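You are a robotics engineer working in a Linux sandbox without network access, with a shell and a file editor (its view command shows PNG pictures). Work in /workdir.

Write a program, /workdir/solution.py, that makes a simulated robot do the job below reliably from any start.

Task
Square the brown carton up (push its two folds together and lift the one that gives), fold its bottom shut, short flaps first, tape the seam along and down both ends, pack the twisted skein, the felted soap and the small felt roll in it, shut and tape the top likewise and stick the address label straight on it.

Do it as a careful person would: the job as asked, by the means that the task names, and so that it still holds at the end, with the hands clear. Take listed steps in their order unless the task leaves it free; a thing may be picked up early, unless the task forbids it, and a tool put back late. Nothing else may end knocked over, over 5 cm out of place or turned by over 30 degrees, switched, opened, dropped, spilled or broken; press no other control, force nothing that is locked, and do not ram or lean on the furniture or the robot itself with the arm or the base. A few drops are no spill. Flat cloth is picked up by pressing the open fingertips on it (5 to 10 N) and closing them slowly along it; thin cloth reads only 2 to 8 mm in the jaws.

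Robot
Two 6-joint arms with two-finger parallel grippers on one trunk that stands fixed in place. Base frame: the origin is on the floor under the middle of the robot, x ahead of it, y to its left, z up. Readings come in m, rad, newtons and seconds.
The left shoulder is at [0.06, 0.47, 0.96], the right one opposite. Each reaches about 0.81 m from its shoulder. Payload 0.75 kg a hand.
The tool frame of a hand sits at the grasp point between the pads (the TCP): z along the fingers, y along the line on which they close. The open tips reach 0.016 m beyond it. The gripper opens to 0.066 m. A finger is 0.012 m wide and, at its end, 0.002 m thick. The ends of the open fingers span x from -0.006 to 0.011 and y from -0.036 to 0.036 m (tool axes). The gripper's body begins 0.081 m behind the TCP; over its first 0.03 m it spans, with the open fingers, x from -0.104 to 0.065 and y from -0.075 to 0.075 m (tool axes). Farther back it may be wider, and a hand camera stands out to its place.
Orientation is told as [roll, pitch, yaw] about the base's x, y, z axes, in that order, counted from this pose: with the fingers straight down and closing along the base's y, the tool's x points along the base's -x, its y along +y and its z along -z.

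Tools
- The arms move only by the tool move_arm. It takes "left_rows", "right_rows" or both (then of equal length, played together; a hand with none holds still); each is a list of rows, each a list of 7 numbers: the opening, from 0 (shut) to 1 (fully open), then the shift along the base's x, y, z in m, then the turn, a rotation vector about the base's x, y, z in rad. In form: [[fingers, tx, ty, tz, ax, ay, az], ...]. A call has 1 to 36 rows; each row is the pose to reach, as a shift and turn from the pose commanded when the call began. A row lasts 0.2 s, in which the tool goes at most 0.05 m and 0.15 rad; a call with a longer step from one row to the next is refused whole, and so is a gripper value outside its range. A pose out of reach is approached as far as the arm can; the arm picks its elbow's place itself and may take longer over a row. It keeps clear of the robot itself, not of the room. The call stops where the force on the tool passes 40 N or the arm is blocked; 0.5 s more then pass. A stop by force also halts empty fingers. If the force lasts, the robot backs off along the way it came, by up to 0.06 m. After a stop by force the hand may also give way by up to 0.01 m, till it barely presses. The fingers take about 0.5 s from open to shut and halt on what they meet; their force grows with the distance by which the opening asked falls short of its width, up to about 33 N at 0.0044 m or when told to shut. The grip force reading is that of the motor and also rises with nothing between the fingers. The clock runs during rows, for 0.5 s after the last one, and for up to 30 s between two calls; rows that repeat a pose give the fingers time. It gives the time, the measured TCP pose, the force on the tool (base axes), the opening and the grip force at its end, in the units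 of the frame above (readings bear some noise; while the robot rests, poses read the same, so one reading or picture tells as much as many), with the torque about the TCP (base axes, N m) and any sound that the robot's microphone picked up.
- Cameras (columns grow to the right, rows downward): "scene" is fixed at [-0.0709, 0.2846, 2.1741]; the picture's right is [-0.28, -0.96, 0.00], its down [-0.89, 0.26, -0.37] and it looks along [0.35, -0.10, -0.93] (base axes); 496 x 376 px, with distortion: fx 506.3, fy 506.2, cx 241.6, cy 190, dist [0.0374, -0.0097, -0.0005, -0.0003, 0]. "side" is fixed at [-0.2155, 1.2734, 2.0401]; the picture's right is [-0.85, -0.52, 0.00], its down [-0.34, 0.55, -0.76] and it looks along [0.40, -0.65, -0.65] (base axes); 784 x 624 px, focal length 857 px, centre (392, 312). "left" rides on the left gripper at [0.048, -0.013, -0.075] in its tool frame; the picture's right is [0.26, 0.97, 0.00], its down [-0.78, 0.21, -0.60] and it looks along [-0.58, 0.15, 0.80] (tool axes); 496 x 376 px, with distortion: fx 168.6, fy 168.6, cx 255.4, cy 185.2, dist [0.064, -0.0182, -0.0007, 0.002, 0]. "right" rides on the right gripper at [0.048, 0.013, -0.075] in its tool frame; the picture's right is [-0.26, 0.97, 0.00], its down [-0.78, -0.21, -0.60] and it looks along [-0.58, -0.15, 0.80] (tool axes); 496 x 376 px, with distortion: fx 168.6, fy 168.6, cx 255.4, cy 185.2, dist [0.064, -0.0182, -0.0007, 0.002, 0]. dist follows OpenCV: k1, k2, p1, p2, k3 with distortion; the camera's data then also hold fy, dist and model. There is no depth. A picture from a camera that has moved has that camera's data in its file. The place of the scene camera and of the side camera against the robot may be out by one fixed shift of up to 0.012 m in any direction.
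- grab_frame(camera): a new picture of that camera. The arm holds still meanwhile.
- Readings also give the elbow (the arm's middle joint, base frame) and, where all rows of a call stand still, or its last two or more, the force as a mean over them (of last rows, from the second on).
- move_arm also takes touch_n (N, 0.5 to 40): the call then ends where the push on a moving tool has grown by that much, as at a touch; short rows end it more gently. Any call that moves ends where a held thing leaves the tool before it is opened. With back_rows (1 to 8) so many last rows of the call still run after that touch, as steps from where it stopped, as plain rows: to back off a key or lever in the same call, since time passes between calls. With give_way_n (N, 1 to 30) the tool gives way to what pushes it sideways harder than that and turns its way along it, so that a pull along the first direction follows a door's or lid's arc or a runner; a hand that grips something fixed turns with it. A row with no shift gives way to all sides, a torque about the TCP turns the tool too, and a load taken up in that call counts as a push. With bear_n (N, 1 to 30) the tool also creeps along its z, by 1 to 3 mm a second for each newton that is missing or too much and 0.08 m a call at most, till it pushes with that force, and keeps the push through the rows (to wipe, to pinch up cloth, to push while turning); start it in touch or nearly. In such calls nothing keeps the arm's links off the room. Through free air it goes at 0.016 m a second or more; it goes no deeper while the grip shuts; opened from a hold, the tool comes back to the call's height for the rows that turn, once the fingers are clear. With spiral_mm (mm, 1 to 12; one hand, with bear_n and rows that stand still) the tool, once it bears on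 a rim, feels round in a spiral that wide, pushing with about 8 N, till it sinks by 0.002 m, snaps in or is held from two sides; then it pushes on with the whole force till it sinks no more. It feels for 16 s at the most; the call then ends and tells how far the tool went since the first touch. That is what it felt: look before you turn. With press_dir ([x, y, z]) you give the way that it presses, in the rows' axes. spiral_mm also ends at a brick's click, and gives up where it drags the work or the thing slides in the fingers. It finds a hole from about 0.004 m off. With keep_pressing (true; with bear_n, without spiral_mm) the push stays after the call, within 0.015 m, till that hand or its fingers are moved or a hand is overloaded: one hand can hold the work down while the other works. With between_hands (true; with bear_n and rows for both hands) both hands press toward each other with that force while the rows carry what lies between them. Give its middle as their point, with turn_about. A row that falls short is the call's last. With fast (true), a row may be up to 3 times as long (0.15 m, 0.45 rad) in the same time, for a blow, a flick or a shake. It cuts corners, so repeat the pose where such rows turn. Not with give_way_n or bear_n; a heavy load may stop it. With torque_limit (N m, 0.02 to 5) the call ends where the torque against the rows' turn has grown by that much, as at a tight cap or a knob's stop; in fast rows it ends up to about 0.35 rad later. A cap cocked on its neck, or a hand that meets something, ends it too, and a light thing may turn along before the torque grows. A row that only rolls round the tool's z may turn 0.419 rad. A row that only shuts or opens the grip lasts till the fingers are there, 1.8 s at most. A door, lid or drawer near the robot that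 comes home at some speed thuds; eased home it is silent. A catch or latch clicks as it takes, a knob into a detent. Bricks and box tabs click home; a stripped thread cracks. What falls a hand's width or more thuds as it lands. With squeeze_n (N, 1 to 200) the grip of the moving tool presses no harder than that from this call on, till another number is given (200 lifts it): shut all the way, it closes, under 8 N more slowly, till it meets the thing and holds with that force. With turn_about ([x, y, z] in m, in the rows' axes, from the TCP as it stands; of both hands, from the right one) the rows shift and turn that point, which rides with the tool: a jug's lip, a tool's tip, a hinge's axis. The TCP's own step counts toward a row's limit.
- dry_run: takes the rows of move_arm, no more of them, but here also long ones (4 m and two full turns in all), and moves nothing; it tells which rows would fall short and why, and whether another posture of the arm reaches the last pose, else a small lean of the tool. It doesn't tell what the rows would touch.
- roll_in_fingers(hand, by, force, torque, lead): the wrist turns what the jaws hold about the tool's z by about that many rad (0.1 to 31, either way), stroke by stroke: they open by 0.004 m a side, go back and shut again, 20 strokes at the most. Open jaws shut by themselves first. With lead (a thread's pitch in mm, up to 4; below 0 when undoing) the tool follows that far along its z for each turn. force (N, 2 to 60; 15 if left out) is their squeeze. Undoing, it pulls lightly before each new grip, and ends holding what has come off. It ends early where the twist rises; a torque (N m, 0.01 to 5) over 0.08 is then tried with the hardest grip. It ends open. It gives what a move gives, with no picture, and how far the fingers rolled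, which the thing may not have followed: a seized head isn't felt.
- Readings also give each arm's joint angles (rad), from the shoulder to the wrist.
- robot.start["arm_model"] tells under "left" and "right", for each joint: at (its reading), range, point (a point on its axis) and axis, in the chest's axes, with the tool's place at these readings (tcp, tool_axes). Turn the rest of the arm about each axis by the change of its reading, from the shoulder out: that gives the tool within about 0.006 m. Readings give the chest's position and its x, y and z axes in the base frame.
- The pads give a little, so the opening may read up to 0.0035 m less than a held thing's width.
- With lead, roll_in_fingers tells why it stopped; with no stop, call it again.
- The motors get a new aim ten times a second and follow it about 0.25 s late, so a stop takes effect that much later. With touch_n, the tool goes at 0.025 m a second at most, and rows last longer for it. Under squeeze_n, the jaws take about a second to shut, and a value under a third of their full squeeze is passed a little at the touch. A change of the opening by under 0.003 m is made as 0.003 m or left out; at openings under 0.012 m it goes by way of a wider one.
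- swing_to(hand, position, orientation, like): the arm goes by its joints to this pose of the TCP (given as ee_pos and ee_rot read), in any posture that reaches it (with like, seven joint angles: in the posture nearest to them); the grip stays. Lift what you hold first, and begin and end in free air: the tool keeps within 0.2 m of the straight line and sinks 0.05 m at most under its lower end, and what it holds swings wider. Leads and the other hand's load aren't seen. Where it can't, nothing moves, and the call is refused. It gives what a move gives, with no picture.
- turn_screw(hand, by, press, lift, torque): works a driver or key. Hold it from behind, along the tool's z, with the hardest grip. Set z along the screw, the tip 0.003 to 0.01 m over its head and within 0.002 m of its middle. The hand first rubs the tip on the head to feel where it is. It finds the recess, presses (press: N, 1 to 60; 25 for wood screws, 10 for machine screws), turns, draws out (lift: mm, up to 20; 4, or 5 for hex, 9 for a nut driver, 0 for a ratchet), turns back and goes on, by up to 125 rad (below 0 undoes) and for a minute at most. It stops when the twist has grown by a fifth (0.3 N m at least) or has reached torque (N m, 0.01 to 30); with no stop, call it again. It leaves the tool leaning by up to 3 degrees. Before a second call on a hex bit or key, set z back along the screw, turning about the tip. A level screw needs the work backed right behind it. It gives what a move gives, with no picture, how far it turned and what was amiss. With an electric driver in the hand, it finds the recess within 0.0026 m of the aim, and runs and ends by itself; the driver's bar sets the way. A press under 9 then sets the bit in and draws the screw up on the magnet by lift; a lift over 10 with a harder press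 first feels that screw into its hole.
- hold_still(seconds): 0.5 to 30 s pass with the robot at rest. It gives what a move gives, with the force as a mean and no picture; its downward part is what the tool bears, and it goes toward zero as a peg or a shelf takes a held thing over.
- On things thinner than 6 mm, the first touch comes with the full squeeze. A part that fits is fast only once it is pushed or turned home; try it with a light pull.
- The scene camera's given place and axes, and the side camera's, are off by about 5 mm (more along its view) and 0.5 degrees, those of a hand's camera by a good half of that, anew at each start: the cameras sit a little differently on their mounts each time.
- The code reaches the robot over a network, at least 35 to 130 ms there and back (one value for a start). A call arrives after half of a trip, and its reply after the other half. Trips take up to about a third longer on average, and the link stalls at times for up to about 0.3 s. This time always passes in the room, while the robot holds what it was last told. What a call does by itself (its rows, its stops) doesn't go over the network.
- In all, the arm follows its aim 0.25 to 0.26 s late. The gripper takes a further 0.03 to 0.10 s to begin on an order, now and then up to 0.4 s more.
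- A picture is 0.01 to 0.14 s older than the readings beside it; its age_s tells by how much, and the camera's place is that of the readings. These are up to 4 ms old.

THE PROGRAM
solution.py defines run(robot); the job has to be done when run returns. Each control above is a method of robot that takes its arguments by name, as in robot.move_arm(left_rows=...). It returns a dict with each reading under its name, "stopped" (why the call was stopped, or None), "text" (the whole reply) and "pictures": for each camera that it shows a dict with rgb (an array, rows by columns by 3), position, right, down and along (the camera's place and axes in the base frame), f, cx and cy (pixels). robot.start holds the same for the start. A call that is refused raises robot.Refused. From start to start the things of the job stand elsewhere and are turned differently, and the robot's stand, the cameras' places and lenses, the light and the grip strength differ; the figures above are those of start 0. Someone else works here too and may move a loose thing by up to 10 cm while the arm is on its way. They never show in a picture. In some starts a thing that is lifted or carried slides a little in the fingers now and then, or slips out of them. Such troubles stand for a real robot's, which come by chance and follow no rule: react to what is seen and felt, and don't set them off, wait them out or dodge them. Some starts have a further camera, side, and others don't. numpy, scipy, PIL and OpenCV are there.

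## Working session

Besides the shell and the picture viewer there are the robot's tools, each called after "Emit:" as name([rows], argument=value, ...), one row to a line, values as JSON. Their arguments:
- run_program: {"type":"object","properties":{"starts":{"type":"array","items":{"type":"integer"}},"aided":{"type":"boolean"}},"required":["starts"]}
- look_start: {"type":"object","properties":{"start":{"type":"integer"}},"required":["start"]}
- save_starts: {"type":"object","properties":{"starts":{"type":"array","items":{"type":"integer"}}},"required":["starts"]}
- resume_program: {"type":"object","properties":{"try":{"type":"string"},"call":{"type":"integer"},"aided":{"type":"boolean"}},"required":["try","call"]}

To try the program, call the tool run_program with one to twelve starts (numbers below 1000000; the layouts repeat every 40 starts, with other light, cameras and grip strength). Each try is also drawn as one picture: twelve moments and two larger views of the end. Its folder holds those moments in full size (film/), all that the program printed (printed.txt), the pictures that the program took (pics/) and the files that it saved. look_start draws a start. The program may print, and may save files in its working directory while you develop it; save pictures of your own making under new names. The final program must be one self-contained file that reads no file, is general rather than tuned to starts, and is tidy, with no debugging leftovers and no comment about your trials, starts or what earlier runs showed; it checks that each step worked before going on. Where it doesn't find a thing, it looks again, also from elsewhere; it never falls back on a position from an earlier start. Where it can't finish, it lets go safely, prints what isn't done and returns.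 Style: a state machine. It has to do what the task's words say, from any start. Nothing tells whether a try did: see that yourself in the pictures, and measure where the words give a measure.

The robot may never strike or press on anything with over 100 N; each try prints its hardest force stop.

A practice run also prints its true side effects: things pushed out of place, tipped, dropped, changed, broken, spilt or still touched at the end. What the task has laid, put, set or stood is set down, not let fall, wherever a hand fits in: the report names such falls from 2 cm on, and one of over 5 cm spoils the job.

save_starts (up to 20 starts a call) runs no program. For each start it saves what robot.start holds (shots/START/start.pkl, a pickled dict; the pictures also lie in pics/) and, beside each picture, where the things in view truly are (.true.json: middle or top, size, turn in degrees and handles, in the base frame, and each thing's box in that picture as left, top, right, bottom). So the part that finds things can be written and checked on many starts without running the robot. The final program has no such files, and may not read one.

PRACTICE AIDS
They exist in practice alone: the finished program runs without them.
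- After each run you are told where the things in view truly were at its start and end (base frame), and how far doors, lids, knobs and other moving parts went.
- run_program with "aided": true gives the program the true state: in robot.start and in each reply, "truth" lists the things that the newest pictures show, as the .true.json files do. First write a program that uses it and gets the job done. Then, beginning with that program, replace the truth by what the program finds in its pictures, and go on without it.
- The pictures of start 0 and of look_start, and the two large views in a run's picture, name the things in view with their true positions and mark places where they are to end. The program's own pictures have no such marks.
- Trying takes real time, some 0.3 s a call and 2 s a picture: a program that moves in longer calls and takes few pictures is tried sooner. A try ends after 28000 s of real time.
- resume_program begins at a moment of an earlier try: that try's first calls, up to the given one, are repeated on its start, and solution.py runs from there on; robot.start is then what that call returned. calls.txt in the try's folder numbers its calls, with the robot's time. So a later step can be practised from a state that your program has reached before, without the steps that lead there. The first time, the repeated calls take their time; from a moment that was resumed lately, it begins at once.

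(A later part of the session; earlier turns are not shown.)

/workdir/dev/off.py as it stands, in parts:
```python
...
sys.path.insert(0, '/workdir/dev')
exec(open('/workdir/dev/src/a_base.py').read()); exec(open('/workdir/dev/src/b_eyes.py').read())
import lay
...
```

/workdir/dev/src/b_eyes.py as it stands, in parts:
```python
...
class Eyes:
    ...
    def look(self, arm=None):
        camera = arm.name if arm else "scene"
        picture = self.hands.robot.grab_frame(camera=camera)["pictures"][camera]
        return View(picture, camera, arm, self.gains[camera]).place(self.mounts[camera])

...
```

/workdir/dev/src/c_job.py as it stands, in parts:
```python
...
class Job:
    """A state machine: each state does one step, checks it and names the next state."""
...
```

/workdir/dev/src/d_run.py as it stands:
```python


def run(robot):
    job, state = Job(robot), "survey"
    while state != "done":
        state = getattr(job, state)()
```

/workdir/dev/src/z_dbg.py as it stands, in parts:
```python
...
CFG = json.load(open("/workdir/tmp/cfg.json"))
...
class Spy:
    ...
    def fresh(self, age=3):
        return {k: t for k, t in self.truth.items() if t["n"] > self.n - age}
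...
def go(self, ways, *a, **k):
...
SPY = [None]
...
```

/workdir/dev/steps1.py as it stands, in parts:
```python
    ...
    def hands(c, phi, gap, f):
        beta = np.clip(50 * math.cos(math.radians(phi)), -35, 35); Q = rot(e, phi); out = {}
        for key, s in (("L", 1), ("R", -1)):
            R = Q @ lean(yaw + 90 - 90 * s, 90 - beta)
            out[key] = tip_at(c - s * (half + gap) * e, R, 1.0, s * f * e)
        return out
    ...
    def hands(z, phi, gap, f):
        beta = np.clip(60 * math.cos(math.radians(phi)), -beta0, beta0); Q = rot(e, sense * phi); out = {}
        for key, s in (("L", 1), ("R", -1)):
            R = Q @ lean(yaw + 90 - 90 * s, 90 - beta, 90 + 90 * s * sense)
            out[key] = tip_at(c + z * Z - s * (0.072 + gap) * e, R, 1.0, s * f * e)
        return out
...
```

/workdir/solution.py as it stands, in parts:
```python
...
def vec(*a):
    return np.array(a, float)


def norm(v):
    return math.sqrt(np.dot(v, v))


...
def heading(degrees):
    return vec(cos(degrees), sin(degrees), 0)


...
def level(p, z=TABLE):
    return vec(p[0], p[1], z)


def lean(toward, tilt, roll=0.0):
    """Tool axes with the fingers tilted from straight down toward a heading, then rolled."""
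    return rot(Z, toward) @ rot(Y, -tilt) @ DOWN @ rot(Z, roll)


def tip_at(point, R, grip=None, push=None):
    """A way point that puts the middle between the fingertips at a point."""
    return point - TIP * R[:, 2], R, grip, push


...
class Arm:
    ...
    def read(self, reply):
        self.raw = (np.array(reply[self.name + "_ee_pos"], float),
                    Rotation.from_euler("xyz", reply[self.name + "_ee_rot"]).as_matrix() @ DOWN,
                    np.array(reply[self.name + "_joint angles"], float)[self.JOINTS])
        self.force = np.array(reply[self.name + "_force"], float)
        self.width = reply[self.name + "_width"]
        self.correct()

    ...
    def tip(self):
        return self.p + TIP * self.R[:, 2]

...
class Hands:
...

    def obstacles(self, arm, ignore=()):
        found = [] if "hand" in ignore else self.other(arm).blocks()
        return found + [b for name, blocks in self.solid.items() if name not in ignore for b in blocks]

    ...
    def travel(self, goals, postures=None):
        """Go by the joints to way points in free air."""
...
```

View /workdir/runs/062_start0/film.png

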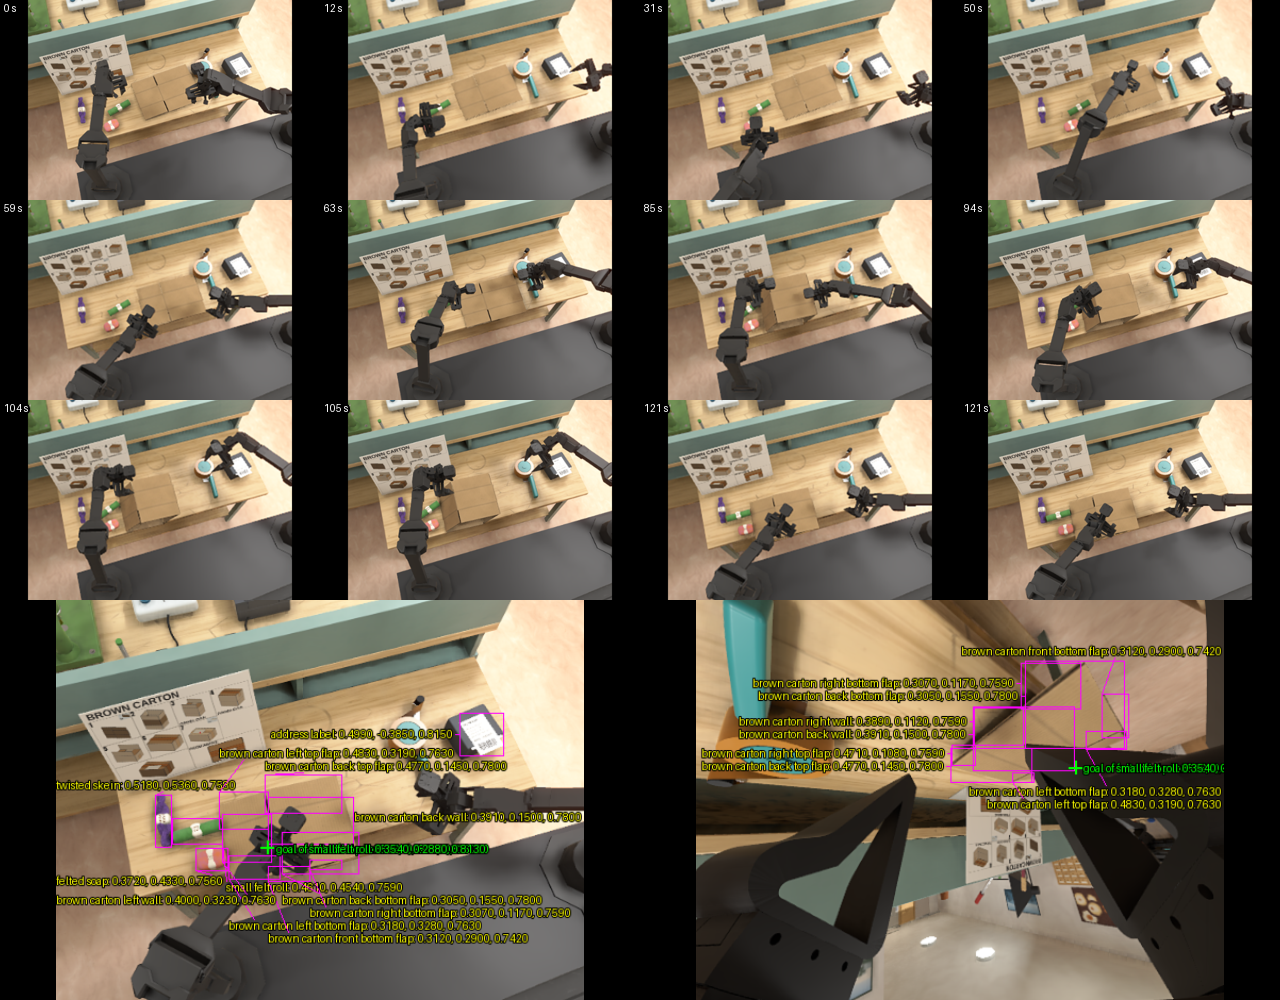

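```bash
cd /workdir; python3 - <<'E'
s=open('dev/src/a_base.py').read()
s=s.replace('''    def obstacles(self, arm, ignore=()):''','''    def creep(self, goals, steps):
        """Move level in short steps, and correct the height after each."""
        starts = {arm: arm.aim[0] for arm in goals}
        for k in np.arange(1, steps + 1) / steps:
            self.go({arm: (level(starts[arm] + k * (p - starts[arm]), p[2]), *more) for arm, (p, *more) in goals.items()}, step=0.004)
            for arm in goals:
                arm.cmd = arm.cmd[0] + 0.7 * (arm.p[2] - arm.aim[0][2]) * Z, arm.cmd[1]

    def obstacles(self, arm, ignore=()):''')
open('dev/src/a_base.py','w').write(s)
E
cat > dev/src/x1.py <<'E'
def square(self):
    L, R = self.L, self.R; spy = SPY[0]
    def truth():
        self.eyes.look(); T = spy.fresh(1)
        if "brown carton" not in T: self.eyes.look(R); T = spy.fresh(2)
        w = [t["now"] if "back" not in k else 180 - t["now"] for k, t in T.items() if k.endswith("wall")]
        return T.get("brown carton"), (w or [-1])[0]
    first = True
    for ll, hl, lr, hr in CFG["trials"]:
        t, _ = truth()
        if t: self.flat = vec(*t["centre"][:2], t["yaw"])
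        yaw = self.flat[2]; e = heading(yaw)
        left, right = level(self.flat) - 0.128 * e, level(self.flat) + 0.268 * e
        def both(up, inward=0.0, push=0.0):
            return {L: tip_at(left + inward * e + up * Z, lean(yaw, ll), 0.6, push * e), R: tip_at(right - inward * e + up * Z, lean(yaw + 180, lr), 0, -push * e)}
        if first: self.hands.travel(both(0.09)); first = False
        self.go(both(0.015), step=0.02, free=True)
        self.go(both(-0.006), step=0.005)
        zl, zr = L.tip[2], R.tip[2]
        left[2], right[2] = zl + hl / 1000, zr + hr / 1000
        self.go(both(0.0), step=0.005)
        self.hands.creep(both(0.0, 0.018), 4)
        a = (L.tip[2] - zl, R.tip[2] - zr)
        self.go(both(0.0, 0.02, 2), step=0.005)
        left, right = L.tip, R.tip; d0 = norm(left - right)
        self.go(both(0.0, 0.0, 17), step=0.005)
        b = (L.tip[2] - zl, R.tip[2] - zr); d1 = norm(L.tip - R.tip)
        self.go({R: tip_at(right + 0.022 * Z - 0.002 * e, R.aim[1])}, step=0.005)
        t, w = truth()
        print(ll, hl, lr, hr, f"| z {zl:.3f} {zr:.3f} h {a[0]*1e3:.1f} {a[1]*1e3:.1f} > {b[0]*1e3:.1f} {b[1]*1e3:.1f} d {d0*1e3:.0f} {d1*1e3:.0f} {norm(L.tip - R.tip)*1e3:.0f} Rz {(R.tip[2]-zr)*1e3:.0f} | wall {w:.0f} tilt {t and t['tilt']}")
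        self.go(both(0.003, 0.0, 5), step=0.006)
        self.go(both(0.006, -0.015), step=0.006)
        self.go(both(0.03, -0.015), step=0.02, free=True)
    return "done"
Job.square = square
E
cat > dev/mk.sh <<'E'
#!/bin/bash
# usage: mk.sh '{"stop":"state"}' [extra.py]  builds the debug program;  mk.sh final   builds the plain one
cd /workdir/dev/src
if [ "$1" = final ]; then cat a_base.py b_eyes.py c_job.py d_run.py > /workdir/solution.py
else echo "$1" > /workdir/tmp/cfg.json; cat a_base.py b_eyes.py c_job.py d_run.py z_dbg.py $2 > /workdir/solution.py; fi
python3 -m py_compile /workdir/solution.py
E
dev/mk.sh '{"trials":[[4,2,18,1],[4,2,18,4],[13,2,18,1],[13,2,18,4],[13,4,18,4],[13,2,18,6],[25,1.5,18,4],[25,1.5,28,3],[13,2,28,3],[13,2,28,1],[4,4,18,4],[13,2,10,5],[13,2,10,2],[25,1.5,18,1]]}' x1.py
```

```text
(no output)
```

Emit:
resume_program(try="062_start5", call=41, aided=true)

```text
start 5: the program ran to its end; ended at 298 s after 211 calls; force stops 3, the hardest at 50 N; side effects: none; picture: runs/063_start5/film.png
truly, at the start (base frame, m): brown carton middle [0.422, 0.247, 0.742], turned -72.0 degrees; twisted skein middle [0.352, 0.605, 0.758], turned 81.0 degrees; brown carton inside top [0.379, 0.233, 0.813], turned -72.0 degrees; felted soap middle [0.432, 0.432, 0.756], turned -76.0 degrees; small felt roll middle [0.483, 0.611, 0.759], turned 141.0 degrees; address label middle [0.499, -0.306, 0.815], turned -103.0 degrees; brown carton back bottom flap middle [0.383, 0.087, 0.751], turned to 0.0 degrees (shut 90.0, open 0.0); brown carton front bottom flap middle [0.34, 0.221, 0.742], turned to 0.0 degrees (shut 90.0, open 0.0); brown carton back wall middle [0.465, 0.114, 0.751], turned to 178.0 degrees (shut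 90.0, open 0.0); brown carton left bottom flap middle [0.333, 0.255, 0.748], turned to 0.0 degrees (shut 90.0, open 0.0); brown carton left wall middle [0.411, 0.281, 0.748], turned to 2.0 degrees (shut 90.0, open 0.0); brown carton back top flap middle [0.547, 0.141, 0.751], turned to 0.0 degrees (shut 90.0, open 0.0); teal tape gun middle [0.539, -0.127, 0.769], turned 11.0 degrees; brown carton front top flap middle [0.504, 0.274, 0.742], turned to 0.0 degrees (shut 90.0, open 0.0); brown carton left top flap middle [0.489, 0.306, 0.748], turned to 0.0 degrees (shut 90.0, open 0.0); leaflet middle [0.638, 0.352, 0.887], turned -85.0 degrees
truly, at the end (base frame, m): brown carton middle [0.356, 0.255, 0.742], turned -71.0 degrees; twisted skein middle [0.352, 0.605, 0.758], turned 81.0 degrees; brown carton inside top [0.314, 0.24, 0.813], turned -71.0 degrees; felted soap middle [0.432, 0.432, 0.756], turned -76.0 degrees; small felt roll middle [0.483, 0.611, 0.759], turned 141.0 degrees; address label middle [0.499, -0.306, 0.815], turned -103.0 degrees; brown carton left wall middle [0.344, 0.288, 0.748], turned to 2.0 degrees (shut 90.0, open 0.0); brown carton right wall middle [0.415, 0.09, 0.744], turned to 2.0 degrees (shut 90.0, open 0.0); brown carton left top flap middle [0.422, 0.315, 0.748], turned to 0.1 degrees (shut 90.0, open 0.0); brown carton left bottom flap middle [0.267, 0.26, 0.748], turned to 0.1 degrees (shut 90.0, open 0.0); brown carton right bottom flap middle [0.337, 0.062, 0.744], turned to 0.0 degrees (shut 90.0, open 0.0); brown carton back wall middle [0.403, 0.123, 0.751], turned to 178.0 degrees (shut 90.0, open 0.0); brown carton right top flap middle [0.492, 0.117, 0.744], turned to 0.1 degrees (shut 90.0, open 0.0); brown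 carton front top flap middle [0.438, 0.284, 0.742], turned to 0.1 degrees (shut 90.0, open 0.0); brown carton front bottom flap middle [0.275, 0.226, 0.742], turned to 0.1 degrees (shut 90.0, open 0.0); brown carton back bottom flap middle [0.321, 0.094, 0.75], turned to 0.1 degrees (shut 90.0, open 0.0)
truly, parts that move: brown carton back bottom flap turns from 90 (shut) to 0 (open) degrees: 0 at the start, 0 to 0.1 on the way, 0.1 at the end; brown carton front bottom flap turns from 90 (shut) to 0 (open) degrees: 0 at the start, 0 to 0.1 on the way, 0.1 at the end; brown carton back wall turns from 90 (shut) to 0 (open) degrees: 178 at the start, 171.1 to 178 on the way, 178 at the end; brown carton left bottom flap turns from 90 (shut) to 0 (open) degrees: 0 at the start, 0 to 0.2 on the way, 0.1 at the end; brown carton left wall turns from 90 (shut) to 0 (open) degrees: 2 at the start, 2 to 8.9 on the way, 2 at the end; brown carton back top flap turns from 90 (shut) to 0 (open) degrees: 0 at the start, 0 to 0.1 on the way, 0.1 at the end; brown carton front top flap turns from 90 (shut) to 0 (open) degrees: 0 at the start, 0 to 0.3 on the way, 0.1 at the end; brown carton left top flap turns from 90 (shut) to 0 (open) degrees: 0 at the start, 0 to 0.1 on the way, 0.1 at the end
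resumed 062_start5/state041.key square 0.001
4 2 18 1 | z 0.737 0.740 h 1.9 0.5 > 3.4 1.5 d 348 348 347 Rz 18 | wall 8 tilt 0
4 2 18 4 | z 0.737 0.740 h 1.8 4.4 > 3.4 4.2 d 349 348 347 Rz 21 | wall 9 tilt 0
13 2 18 1 | z 0.738 0.740 h 2.2 0.4 > 3.2 2.7 d 348 347 346 Rz 19 | wall 8 tilt 1
13 2 18 4 | z 0.738 0.740 h 1.6 4.1 > 8.1 6.0 d 348 318 294 Rz 21 | wall 2 tilt 3
13 4 18 4 | z 0.738 0.740 h 4.6 4.3 > 9.6 6.5 d 349 285 276 Rz 30 | wall 2 tilt 0
13 2 18 6 | z 0.738 0.740 h 2.0 6.8 > 2.4 7.6 d 350 347 281 Rz 31 | wall 2 tilt 0
  STOP 135 square:1347 stopped in row 5 (left hand): the force on the tool passed its limit at 50 N (the readings are from after the 
25 1.5 18 4 | z 0.740 0.740 h 1.0 4.8 > 2.0 4.9 d 348 346 345 Rz 18 | wall 2 tilt 2
  STOP 150 square:1347 stopped in row 5 (left hand): the force on the tool passed its limit at 48 N (the readings are from after the 
25 1.5 28 3 | z 0.740 0.742 h 1.3 3.5 > 2.4 5.4 d 347 345 263 Rz 29 | wall 2 tilt 0
  STOP 172 square:1355 stopped in row 6 (right hand): the arm was blocked (hand on something outside); the commanded pose is now the 
13 2 28 3 | z 0.738 0.742 h 2.1 3.7 > 3.5 4.0 d 348 348 347 Rz 34 | wall 2 tilt 1
  STOP 188 square:1357 stopped in row 1 (right hand): the arm was blocked (hand on something outside); the commanded pose is now the 
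13 2 28 1 | z 0.738 0.742 h 2.2 2.0 > 3.1 2.6 d 348 347 347 Rz 3 | wall 2 tilt 0
4 4 18 4 | z 0.737 0.740 h 4.4 4.9 > 5.3 4.6 d 351 348 347 Rz 21 | wall 9 tilt 0
13 2 10 5 | z 0.738 0.739 h 1.5 4.9 > 3.3 6.3 d 350 347 347 Rz 20 | wall 8 tilt 0
13 2 10 2 | z 0.738 0.739 h 0.9 2.1 > 1.8 3.0 d 348 348 347 Rz 16 | wall 6 tilt 0
  STOP 240 square:1347 stopped in row 5 (left hand): the force on the tool passed its limit at 48 N (the readings are from after the 
25 1.5 18 1 | z 0.740 0.740 h 1.6 1.4 > 1.7 3.2 d 348 347 346 Rz 17 | wall 2 tilt 2
square@41 -> done
```

```bash
cd /workdir; ls; ls dev dev/src; wc dev/src/*; cat dev/mk.sh; cat dev/src/a_base.py
```

```text
__pycache__
dev
pics
runs
shots
solution.py
start0
tmp
dev:
ba.py
ba2.py
ba3.py
base.py
cam.py
dbg.py
draw.py
e1.py
e10.py
e11.py
e12.py
e13.py
e14.py
e15.py
e16.py
e17.py
e18.py
e19.py
e2.py
e20.py
e21.py
e22.py
e23.py
e24.py
e25.py
e26.py
e27.py
e28.py
e29.py
e3.py
e30.py
e31.py
e32.py
e33.py
e34.py
e35.py
e36.py
e37.py
e4.py
e5.py
e6.py
e7.py
e8.py
e9.py
edge.py
fitkp.py
fitkp2.py
gunlib.py
lay.py
lay2.py
lf.py
mk.sh
mont.py
o1.py
o2.py
o3.py
o4.py
o5.py
o6.py
off.py
plog.py
reach1.py
reach2.py
reach3.py
src
steps1.py

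dev/src:
a_base.py
b_eyes.py
c_job.py
d_run.py
t1.py
x1.py
z_dbg.py
  442  2530 19386 dev/src/a_base.py
  449  3203 24904 dev/src/b_eyes.py
  321  2329 17938 dev/src/c_job.py
    6    15   121 dev/src/d_run.py
   16   131   984 dev/src/t1.py
   35   263  1968 dev/src/x1.py
  111   685  6076 dev/src/z_dbg.py
 1380  9156 71377 total
#!/bin/bash
# usage: mk.sh '{"stop":"state"}' [extra.py]  builds the debug program;  mk.sh final   builds the plain one
cd /workdir/dev/src
if [ "$1" = final ]; then cat a_base.py b_eyes.py c_job.py d_run.py > /workdir/solution.py
else echo "$1" > /workdir/tmp/cfg.json; cat a_base.py b_eyes.py c_job.py d_run.py z_dbg.py $2 > /workdir/solution.py; fi
python3 -m py_compile /workdir/solution.py
"""Squares, tapes, packs, shuts and labels a carton with two arms.

Lengths are in metres, forces in newtons and angles in degrees, except joint angles and rotation vectors (rad).
"""
import collections
import itertools
import math
import re

import cv2
import numpy as np
from scipy.optimize import least_squares
from scipy.spatial.transform import Rotation

X, Y, Z = np.eye(3)
NONE = np.zeros(3)
DOWN = np.diag([-1.0, 1.0, -1.0])
TIP, JAWS = 0.016, 0.066
TABLE = 0.74
LONG, SHORT, HIGH, FLAP, BOARD = 0.21, 0.14, 0.101, 0.07, 0.0035


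class Trouble(Exception):
    """A step cannot be finished."""


# ---------------------------------------------------------------- geometry

def vec(*a):
    return np.array(a, float)


def norm(v):
    return math.sqrt(np.dot(v, v))


def unit(v):
    return np.asarray(v, float) / norm(v)


def units(v):
    return v / (np.linalg.norm(v, axis=-1, keepdims=True) + 1e-12)


def sin(degrees):
    return math.sin(math.radians(degrees))


def cos(degrees):
    return math.cos(math.radians(degrees))


def ramp(x, x0, x1, y0, y1):
    return float(np.interp(x, [x0, x1], [y0, y1]))


def turn(rv):
    return cv2.Rodrigues(np.asarray(rv, float))[0]


def rot(axis, degrees):
    return turn(unit(axis) * math.radians(degrees))


def rotvec(R):
    return Rotation.from_matrix(R).as_rotvec()


def heading(degrees):
    return vec(cos(degrees), sin(degrees), 0)


def azimuth(v):
    return math.degrees(math.atan2(v[1], v[0]))


def wrap(angle, period=360.0):
    return (angle + period / 2) % period - period / 2


def level(p, z=TABLE):
    return vec(p[0], p[1], z)


def lean(toward, tilt, roll=0.0):
    """Tool axes with the fingers tilted from straight down toward a heading, then rolled."""
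    return rot(Z, toward) @ rot(Y, -tilt) @ DOWN @ rot(Z, roll)


def tip_at(point, R, grip=None, push=None):
    """A way point that puts the middle between the fingertips at a point."""
    return point - TIP * R[:, 2], R, grip, push


def block(middle, yaw, size):
    """An obstacle: middle, axes and half sizes."""
    return np.asarray(middle, float), rot(Z, yaw), np.asarray(size, float) / 2


def between(low, high):
    return block(np.add(low, high) / 2, 0, np.subtract(high, low))


def overlap(balls, blocks):
    """How deep any of the balls (rows of x, y, z, radius) lies in any of the blocks."""
    deepest = 0.0
    for middle, axes, half in blocks:
        out = np.abs((balls[:, :3] - middle) @ axes) - half
        gap = np.linalg.norm(np.maximum(out, 0), axis=1) + np.minimum(out.max(axis=1), 0) - balls[:, 3]
        deepest = max(deepest, -gap.min())
    return deepest


# ---------------------------------------------------------------- arms

class Arm:
    """Kinematics, corrected readings and the running command of one arm."""

    JOINTS = [0, 1, 3, 4, 5, 6]
    FRICTION = vec(0.0018, 0.0104, 0.0068, 0.0039, 0.0031, 0.0031)
    SAG = vec(0.0, 0.0375, 0.0174, 0.006, 0.051, 0.0)
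    GIVE = 1 / vec(70, 250, 230, 80, 150, 80)
    BODY = np.array([[0, y, -0.095, 0.02] for y in (-0.06, -0.03, 0, 0.03, 0.06)]
                    + [[0, 0, z, 0.042] for z in (-0.125, -0.16, -0.2)]
                    + [[0.05, 0, -0.088, 0.018], [-0.06, 0, -0.115, 0.028], [-0.095, 0, -0.112, 0.028]])

    def __init__(self, name, start):
        self.name, self.side = name, 1 if name == "left" else -1
        model, chest = start["arm_model"][name], np.array(start["chest position"])
        self.q0 = np.array(model["at"])[self.JOINTS]
        self.range = np.array(model["range"])[self.JOINTS]
        self.points = np.array(model["point"])[self.JOINTS] + chest
        self.axes = np.array([unit(model["axis"][k]) for k in self.JOINTS])
        self.p0 = np.array(model["tcp"]) + chest
        self.R0 = Rotation.from_matrix(np.array(model["tool_axes"]).T).as_matrix()
        tcp, _, points, axes = self.fk(np.zeros(6))
        self.shoulder, self.upper = points[1], points[2] - points[1]
        self.fore, self.hand = norm(points[4] - points[2]), norm(tcp - points[4])
        self.signs = np.sign(axes.sum(axis=1))
        self.offset, self.shift = np.zeros(6), np.zeros(3)
        self.grip, self.drag, self.push, self.load = 1.0, np.zeros(6), NONE, np.zeros((0, 4))
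        self.read(start)
        self.adopt()
        self.cmd = self.command(self.p, self.R, self.q)

    def read(self, reply):
        self.raw = (np.array(reply[self.name + "_ee_pos"], float),
                    Rotation.from_euler("xyz", reply[self.name + "_ee_rot"]).as_matrix() @ DOWN,
                    np.array(reply[self.name + "_joint angles"], float)[self.JOINTS])
        self.force = np.array(reply[self.name + "_force"], float)
        self.width = reply[self.name + "_width"]
        self.correct()

    def correct(self):
        """The true pose: the joints stand off their readings by fixed amounts."""
        p, R, q = self.raw
        self.q = q + self.offset
        (p0, R0), (p1, R1) = self.fk(q)[:2], self.fk(self.q)[:2]
        self.p, self.R = p + p1 - p0 + self.shift, R1 @ R0.T @ R

    def adopt(self):
        """Take the measured pose as the aim."""
        self.aim, self.aim_q = (self.p.copy(), self.R.copy()), self.q.copy()

    @property
    def tip(self):
        return self.p + TIP * self.R[:, 2]

    def fk(self, q):
        R, t, points, axes = np.eye(3), NONE, np.empty((6, 3)), np.empty((6, 3))
        for k in range(6):
            points[k], axes[k] = R @ self.points[k] + t, R @ self.axes[k]
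            R = R @ turn(self.axes[k] * (q[k] - self.q0[k]))
            t = points[k] - R @ self.points[k]
        return R @ self.p0 + t, R @ self.R0, points, axes

    def pose(self, q):
        p, R = self.fk(q)[:2]
        return p + self.shift, R

    def postures(self, p, R):
        """Both sets of joint angles that give this pose, and how far the wrist is beyond full stretch."""
        reach = p - self.shift - self.hand * R[:, 2] - self.shoulder
        upper, fore = norm(self.upper), self.fore
        beyond = norm(reach) - 0.993 * (upper + fore)
        span = norm(reach) - max(beyond, 0.0)
        bend = math.acos(max(-1.0, (span ** 2 - upper ** 2 - fore ** 2) / (2 * upper * fore)))
        slope = math.acos(reach[2] / norm(reach)) - math.atan2(fore * math.sin(bend), upper + fore * math.cos(bend))
        waist, crank = math.atan2(reach[1], reach[0]), math.atan2(self.upper[0], self.upper[2])
        M = turn(-Y * (slope + bend)) @ turn(-Z * waist) @ R
        roll, spin = math.atan2(M[1, 2], M[0, 2]), math.atan2(M[2, 1], -M[2, 0])
        pitch = math.atan2(math.hypot(M[0, 2], M[1, 2]), M[2, 2])
        both = [vec(waist, slope - crank, bend + crank, roll + k * math.pi, pitch * (1 - 2 * k), spin + k * math.pi)
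                for k in (0, 1)]
        return [wrap(q * self.signs, 2 * math.pi) for q in both], beyond

    def follow(self, p, R, near):
        """The posture nearest to a given one, whatever the joints' ranges."""
        both, beyond = self.postures(p, R)
        return near + min((wrap(q - near, 2 * math.pi) for q in both), key=norm), beyond

    def room(self, q):
        """How far each joint is from the end of its range."""
        return np.minimum(q - self.offset - self.range[:, 0], self.range[:, 1] - q + self.offset)

    def ik(self, p, R, near=None):
        """The posture for a pose, and by how much it fails to give it."""
        q, beyond = self.follow(p, R, self.aim_q if near is None else near)
        inside = np.clip(q, *(self.range.T + self.offset))
        return inside, max(beyond, 0.0) + 0.2 * norm(q - inside)

    def command(self, p, R, q):
        """The pose to ask for, so that the soft joints come to rest at p, R."""
        at, axes_now, points, axes = self.fk(q)
        lever = np.cross(axes, at - 0.1 * axes_now[:, 2] - points) @ Z
        dq = self.drag + self.SAG * lever + self.GIVE * (np.cross(axes, at - points) @ self.push) - self.offset
        there, axes_there = self.fk(q + dq)[:2]
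        return p - self.shift + there - at, axes_there @ axes_now.T @ R

    def row(self, p, R, gain):
        """Advance the aim to p, R and give the pose to ask for."""
        q, miss = self.ik(p, R)
        if miss > 0.002:
            p, R = self.pose(q)
        self.drag = np.clip(self.drag + gain * (q - self.aim_q), -self.FRICTION, self.FRICTION)
        self.aim, self.aim_q = (p, R), q
        return self.command(p, R, q)

    def learn(self, gain):
        """In free air, what the tool misses its aim by is put down to the command."""
        (p, R), (cp, cR) = self.aim, self.cmd
        self.cmd = cp + gain * (self.p - p), turn(gain * rotvec(self.R @ R.T)) @ cR

    def balls(self, p, R, grip=None):
        """The hand as balls; with an opening also its fingers and what they hold."""
        local = self.BODY
        if grip is not None:
            fingers = [[0.002, k * (grip * JAWS / 2 + y), z, r] for k in (1, -1)
                       for y, z, r in ((0.002, 0.01, 0.007), (0.006, -0.012, 0.013), (0.012, -0.04, 0.022))]
            local = np.vstack([local, fingers, self.load])
        return np.column_stack([p + local[:, :3] @ R.T, local[:, 3]])

    def blocks(self):
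        """The hand and forearm, where they are aimed, as obstacles for the other arm."""
        p, R = self.aim
        points = self.fk(self.aim_q)[2]
        spans = [((-0.02, -0.077, -0.115), (0.02, 0.077, -0.076)), ((-0.12, -0.025, -0.14), (0.066, 0.025, -0.08)),
                 ((-0.04, -0.04, -0.24), (0.04, 0.04, -0.1)),
                 ((-0.02, -0.02 - self.grip * JAWS / 2, -0.08), (0.025, 0.02 + self.grip * JAWS / 2, -0.02))]
        hand = [(p + R @ np.add(low, high) / 2, R, np.subtract(high, low) / 2) for low, high in spans]
        return hand + [block(points[4] + (points[2] - points[4]) * k, 0, [0.07] * 3) for k in (0.2, 0.4, 0.6)]

    def rate(self, poses):
        """What it costs to lead the tool through these poses, and the best posture to begin in."""
        rated = []
        for first in self.postures(*poses[0][:2])[0]:
            q, worst, moved = first, 0.0, 0.3 * norm(first - self.aim_q)
            for p, R, *_ in poses:
                last, (q, beyond) = q, self.follow(p, R, q)
                tight = np.maximum(0.0, 0.2 - self.room(q))
                worst = max(worst, 100 * max(0.0, beyond) + 20 * max(0.0, beyond + 0.03) + 20 * np.dot(tight, tight)
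                            + 3 * max(0.0, 0.25 - abs(q[4])))
                moved += abs(q[3] - last[3])
            rated.append((worst + 0.1 * moved, first))
        return min(rated, key=lambda r: r[0])


class Hands:
    """Moves one arm or both through way points, each (position, axes, opening, push); None keeps a part."""

    PACE = vec(16, 16, 14, 9, 10, 9)

    def __init__(self, robot):
        self.robot, self.heard = robot, []
        self.L, self.R = Arm("left", robot.start), Arm("right", robot.start)
        self.solid = {"table": [between((0.15, -1, 0), (1, 1, TABLE))],
                      "stand": [between((-0.5, -0.7, 0), (0.2, 0.7, 0.833))]}

    def other(self, arm):
        return self.R if arm is self.L else self.L

    @staticmethod
    def fill(ways, now, step, swing):
        """Cut the ways into rows of equal number."""
        rows = {arm: [] for arm in ways}
        for i in range(max(map(len, ways.values()))):
            goal = {}
            for arm, way in ways.items():
                given = (*way[min(i, len(way) - 1)], None, None, None)
                goal[arm] = tuple(old if new is None else new for old, new in zip(now[arm], given))
            turns = {arm: rotvec(goal[arm][1] @ now[arm][1].T) for arm in ways}
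            n = max(max(norm(goal[arm][0] - now[arm][0]) / step, norm(turns[arm]) / swing,
                        norm(goal[arm][3] - now[arm][3]) / 2.5) for arm in ways)
            n = max(1, math.ceil(n - 1e-6))
            for arm in ways:
                (p, R, _, push), (target, _, grip, pushed) = now[arm], goal[arm]
                rows[arm] += [(p + (target - p) * k, turn(turns[arm] * k) @ R, grip, push + (pushed - push) * k)
                              for k in np.arange(1, n + 1) / n]
            now = goal
        return rows

    def go(self, ways, step=0.03, swing=0.11, free=False, gain=5.0, **options):
        """Returns why the motion was stopped, or None. free: the hands end in free air."""
        ways = {arm: [way] if isinstance(way, tuple) else list(way) for arm, way in ways.items()}
        rows = self.fill(ways, {arm: (*arm.aim, arm.grip, arm.push) for arm in ways}, step, swing)
        for first in range(0, len(next(iter(rows.values()))), 36):
            asked, lists = {}, {}
            for arm in ways:
                asked[arm], lists[arm.name + "_rows"] = [arm.cmd], []
                for p, axes, arm.grip, arm.push in rows[arm][first:first + 36]:
                    (cp, cR), (lp, lR) = arm.row(p, axes, gain), asked[arm][-1]
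                    shift, rv = cp - lp, rotvec(cR @ lR.T)
                    cp = lp + shift / max(1.0, norm(shift) / 0.049)
                    cR = turn(rv / max(1.0, norm(rv) / 0.147)) @ lR
                    asked[arm].append((cp, cR))
                    row = (arm.grip, *(cp - arm.cmd[0]), *rotvec(cR @ arm.cmd[1].T))
                    lists[arm.name + "_rows"].append([float(v) for v in row])
            reply = self.robot.move_arm(**lists, **options)
            self.note(reply)
            for arm in ways:
                arm.cmd = asked[arm][-1]
            if reply["stopped"]:
                self.after_stop(asked, reply["stopped"])
                return reply["stopped"]
        if free:
            for arm in ways:
                arm.learn(0.5)
        return None

    def note(self, reply):
        self.L.read(reply)
        self.R.read(reply)
        self.heard += [line for line in reply["text"].split("\n") if line.startswith("heard")]

    @staticmethod
    def after_stop(asked, why):
        """A stop leaves the command at the measured pose, or on the row's line as far along as the tool got."""
        found = re.search(r"row (\d+)", why)
        for arm, poses in asked.items():
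            k = min(int(found.group(1)), len(poses) - 1) if found else len(poses) - 1
            (p0, _), (p1, R1) = poses[k - 1], poses[k]
            along = unit(p1 - p0) if norm(p1 - p0) > 1e-5 else NONE
            arm.cmd = p0 + along * np.clip(np.dot(arm.raw[0] - p0, along), 0.0, norm(p1 - p0)), R1
            if "measured one" in why:
                arm.cmd = arm.raw[:2]
            arm.push = NONE
            arm.adopt()

    def jaws(self, arms, grip, push=None):
        """Open or shut the fingers where they stand."""
        for _ in range(2):
            if not self.go({arm: [(None, None, grip, push)] * 4 for arm in arms}):
                break

    def settle(self, *arms, within=0.0015):
        """Correct hands that are in free air till they rest at their aims."""
        for _ in range(3):
            off = [arm for arm in arms if norm(arm.p - arm.aim[0]) + 0.05 * norm(rotvec(arm.R @ arm.aim[1].T)) > within]
            if not off:
                return
            for arm in off:
                arm.learn(0.9)
                arm.aim_q = arm.ik(arm.p, arm.R)[0]
            self.go({arm: arm.aim for arm in off}, gain=12.0)

    def creep(self, goals, steps):
        """Move level in short steps, and correct the height after each."""
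        starts = {arm: arm.aim[0] for arm in goals}
        for k in np.arange(1, steps + 1) / steps:
            self.go({arm: (level(starts[arm] + k * (p - starts[arm]), p[2]), *more) for arm, (p, *more) in goals.items()}, step=0.004)
            for arm in goals:
                arm.cmd = arm.cmd[0] + 0.7 * (arm.p[2] - arm.aim[0][2]) * Z, arm.cmd[1]

    def obstacles(self, arm, ignore=()):
        found = [] if "hand" in ignore else self.other(arm).blocks()
        return found + [b for name, blocks in self.solid.items() if name not in ignore for b in blocks]

    def rate(self, arm, way, ignore=()):
        """What a way costs in reach, joint room and overlap of the hand's body with things."""
        poses = self.fill({arm: way}, {arm: (*way[0][:2], arm.grip, NONE)}, 0.06, 0.45)[arm]
        cost, first = arm.rate(poses)
        balls = np.vstack([arm.balls(p, R) for p, R, *_ in poses])
        return cost + 80 * overlap(balls, self.obstacles(arm, ignore)), first

    def choose(self, arm, options, way_for, ignore=()):
        """Of options (dislike, arguments for way_for), the arguments of the cheapest way, its posture and its cost."""
        best = None
        for dislike, *arguments in sorted(options, key=lambda o: o[0]):
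            if best and dislike >= best[2]:
                break
            cost, first = self.rate(arm, way_for(*arguments), ignore)
            if not best or dislike + cost < best[2]:
                best = arguments, first, dislike + cost
        return best

    def enter(self, arm, options, way_for, ignore=()):
        """Travel to the first point of the cheapest way and give its arguments."""
        arguments, first, _ = self.choose(arm, options, way_for, ignore)
        self.travel({arm: way_for(*arguments)[0]}, {arm: first})
        return arguments

    def route(self, arm, goal, q, grip):
        """Postures that lead to q with least overlap: directly, over higher points or by the arm's own side."""
        blocks, widest = self.obstacles(arm), max(grip, arm.grip)

        def raised(pose, near, up, back):
            return arm.ik(pose[0] + up * Z + back * unit(level(arm.shoulder - pose[0], 0)), pose[1], near)[0]

        def steps(stops, pace):
            out = []
            for a, b in zip([arm.aim_q] + stops, stops):
                n = max(1, math.ceil(np.abs((b - a) * pace).max()))
                out += [a + (b - a) * k / n for k in range(1, n + 1)]
            return out

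        def cost(stops):
            balls = np.vstack([arm.balls(*arm.pose(s), widest) for s in steps(stops, self.PACE * 0.7)])
            return overlap(balls + vec(0, 0, 0, 0.008), blocks)

        lifts = ((0.08, 0.0), (0.16, 0.06))
        starts = [[]] + [[raised(arm.aim, arm.aim_q, *lift)] for lift in lifts]
        ends = [[]] + [[raised(goal, q, *lift)] for lift in lifts]
        aside = np.r_[arm.ik(vec(0.3, 0.36 * arm.side, 1.1), lean(0, 20))[0][:3], (arm.aim_q + q)[3:] / 2]
        routes = [a + middle + b + [q] for middle in ([], [aside]) for a in starts for b in ends]
        floor = max(overlap(arm.balls(*pose[:2], widest) + vec(0, 0, 0, 0.008), blocks) for pose in (arm.aim, goal))
        best = None
        for stops in sorted(routes, key=lambda stops: len(steps(stops, self.PACE))):
            depth = cost(stops)
            if not best or depth < best[0] - 0.002:
                best = depth, stops
            if depth <= floor + 0.001:
                break
        return steps(best[1], self.PACE)

    def travel(self, goals, postures=None):
        """Go by the joints to way points in free air."""
        ways = {}
        for arm, goal in goals.items():
            p, R, grip, push = (*goal, None, None)[:4]
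            q = arm.ik(p, R, (postures or {}).get(arm, arm.rate([goal])[1]))[0]
            ways[arm] = [(*arm.pose(s), grip, push) for s in self.route(arm, goal, q, arm.grip if grip is None else grip)]
        return self.go(ways, step=0.045, swing=0.14, free=True)
```

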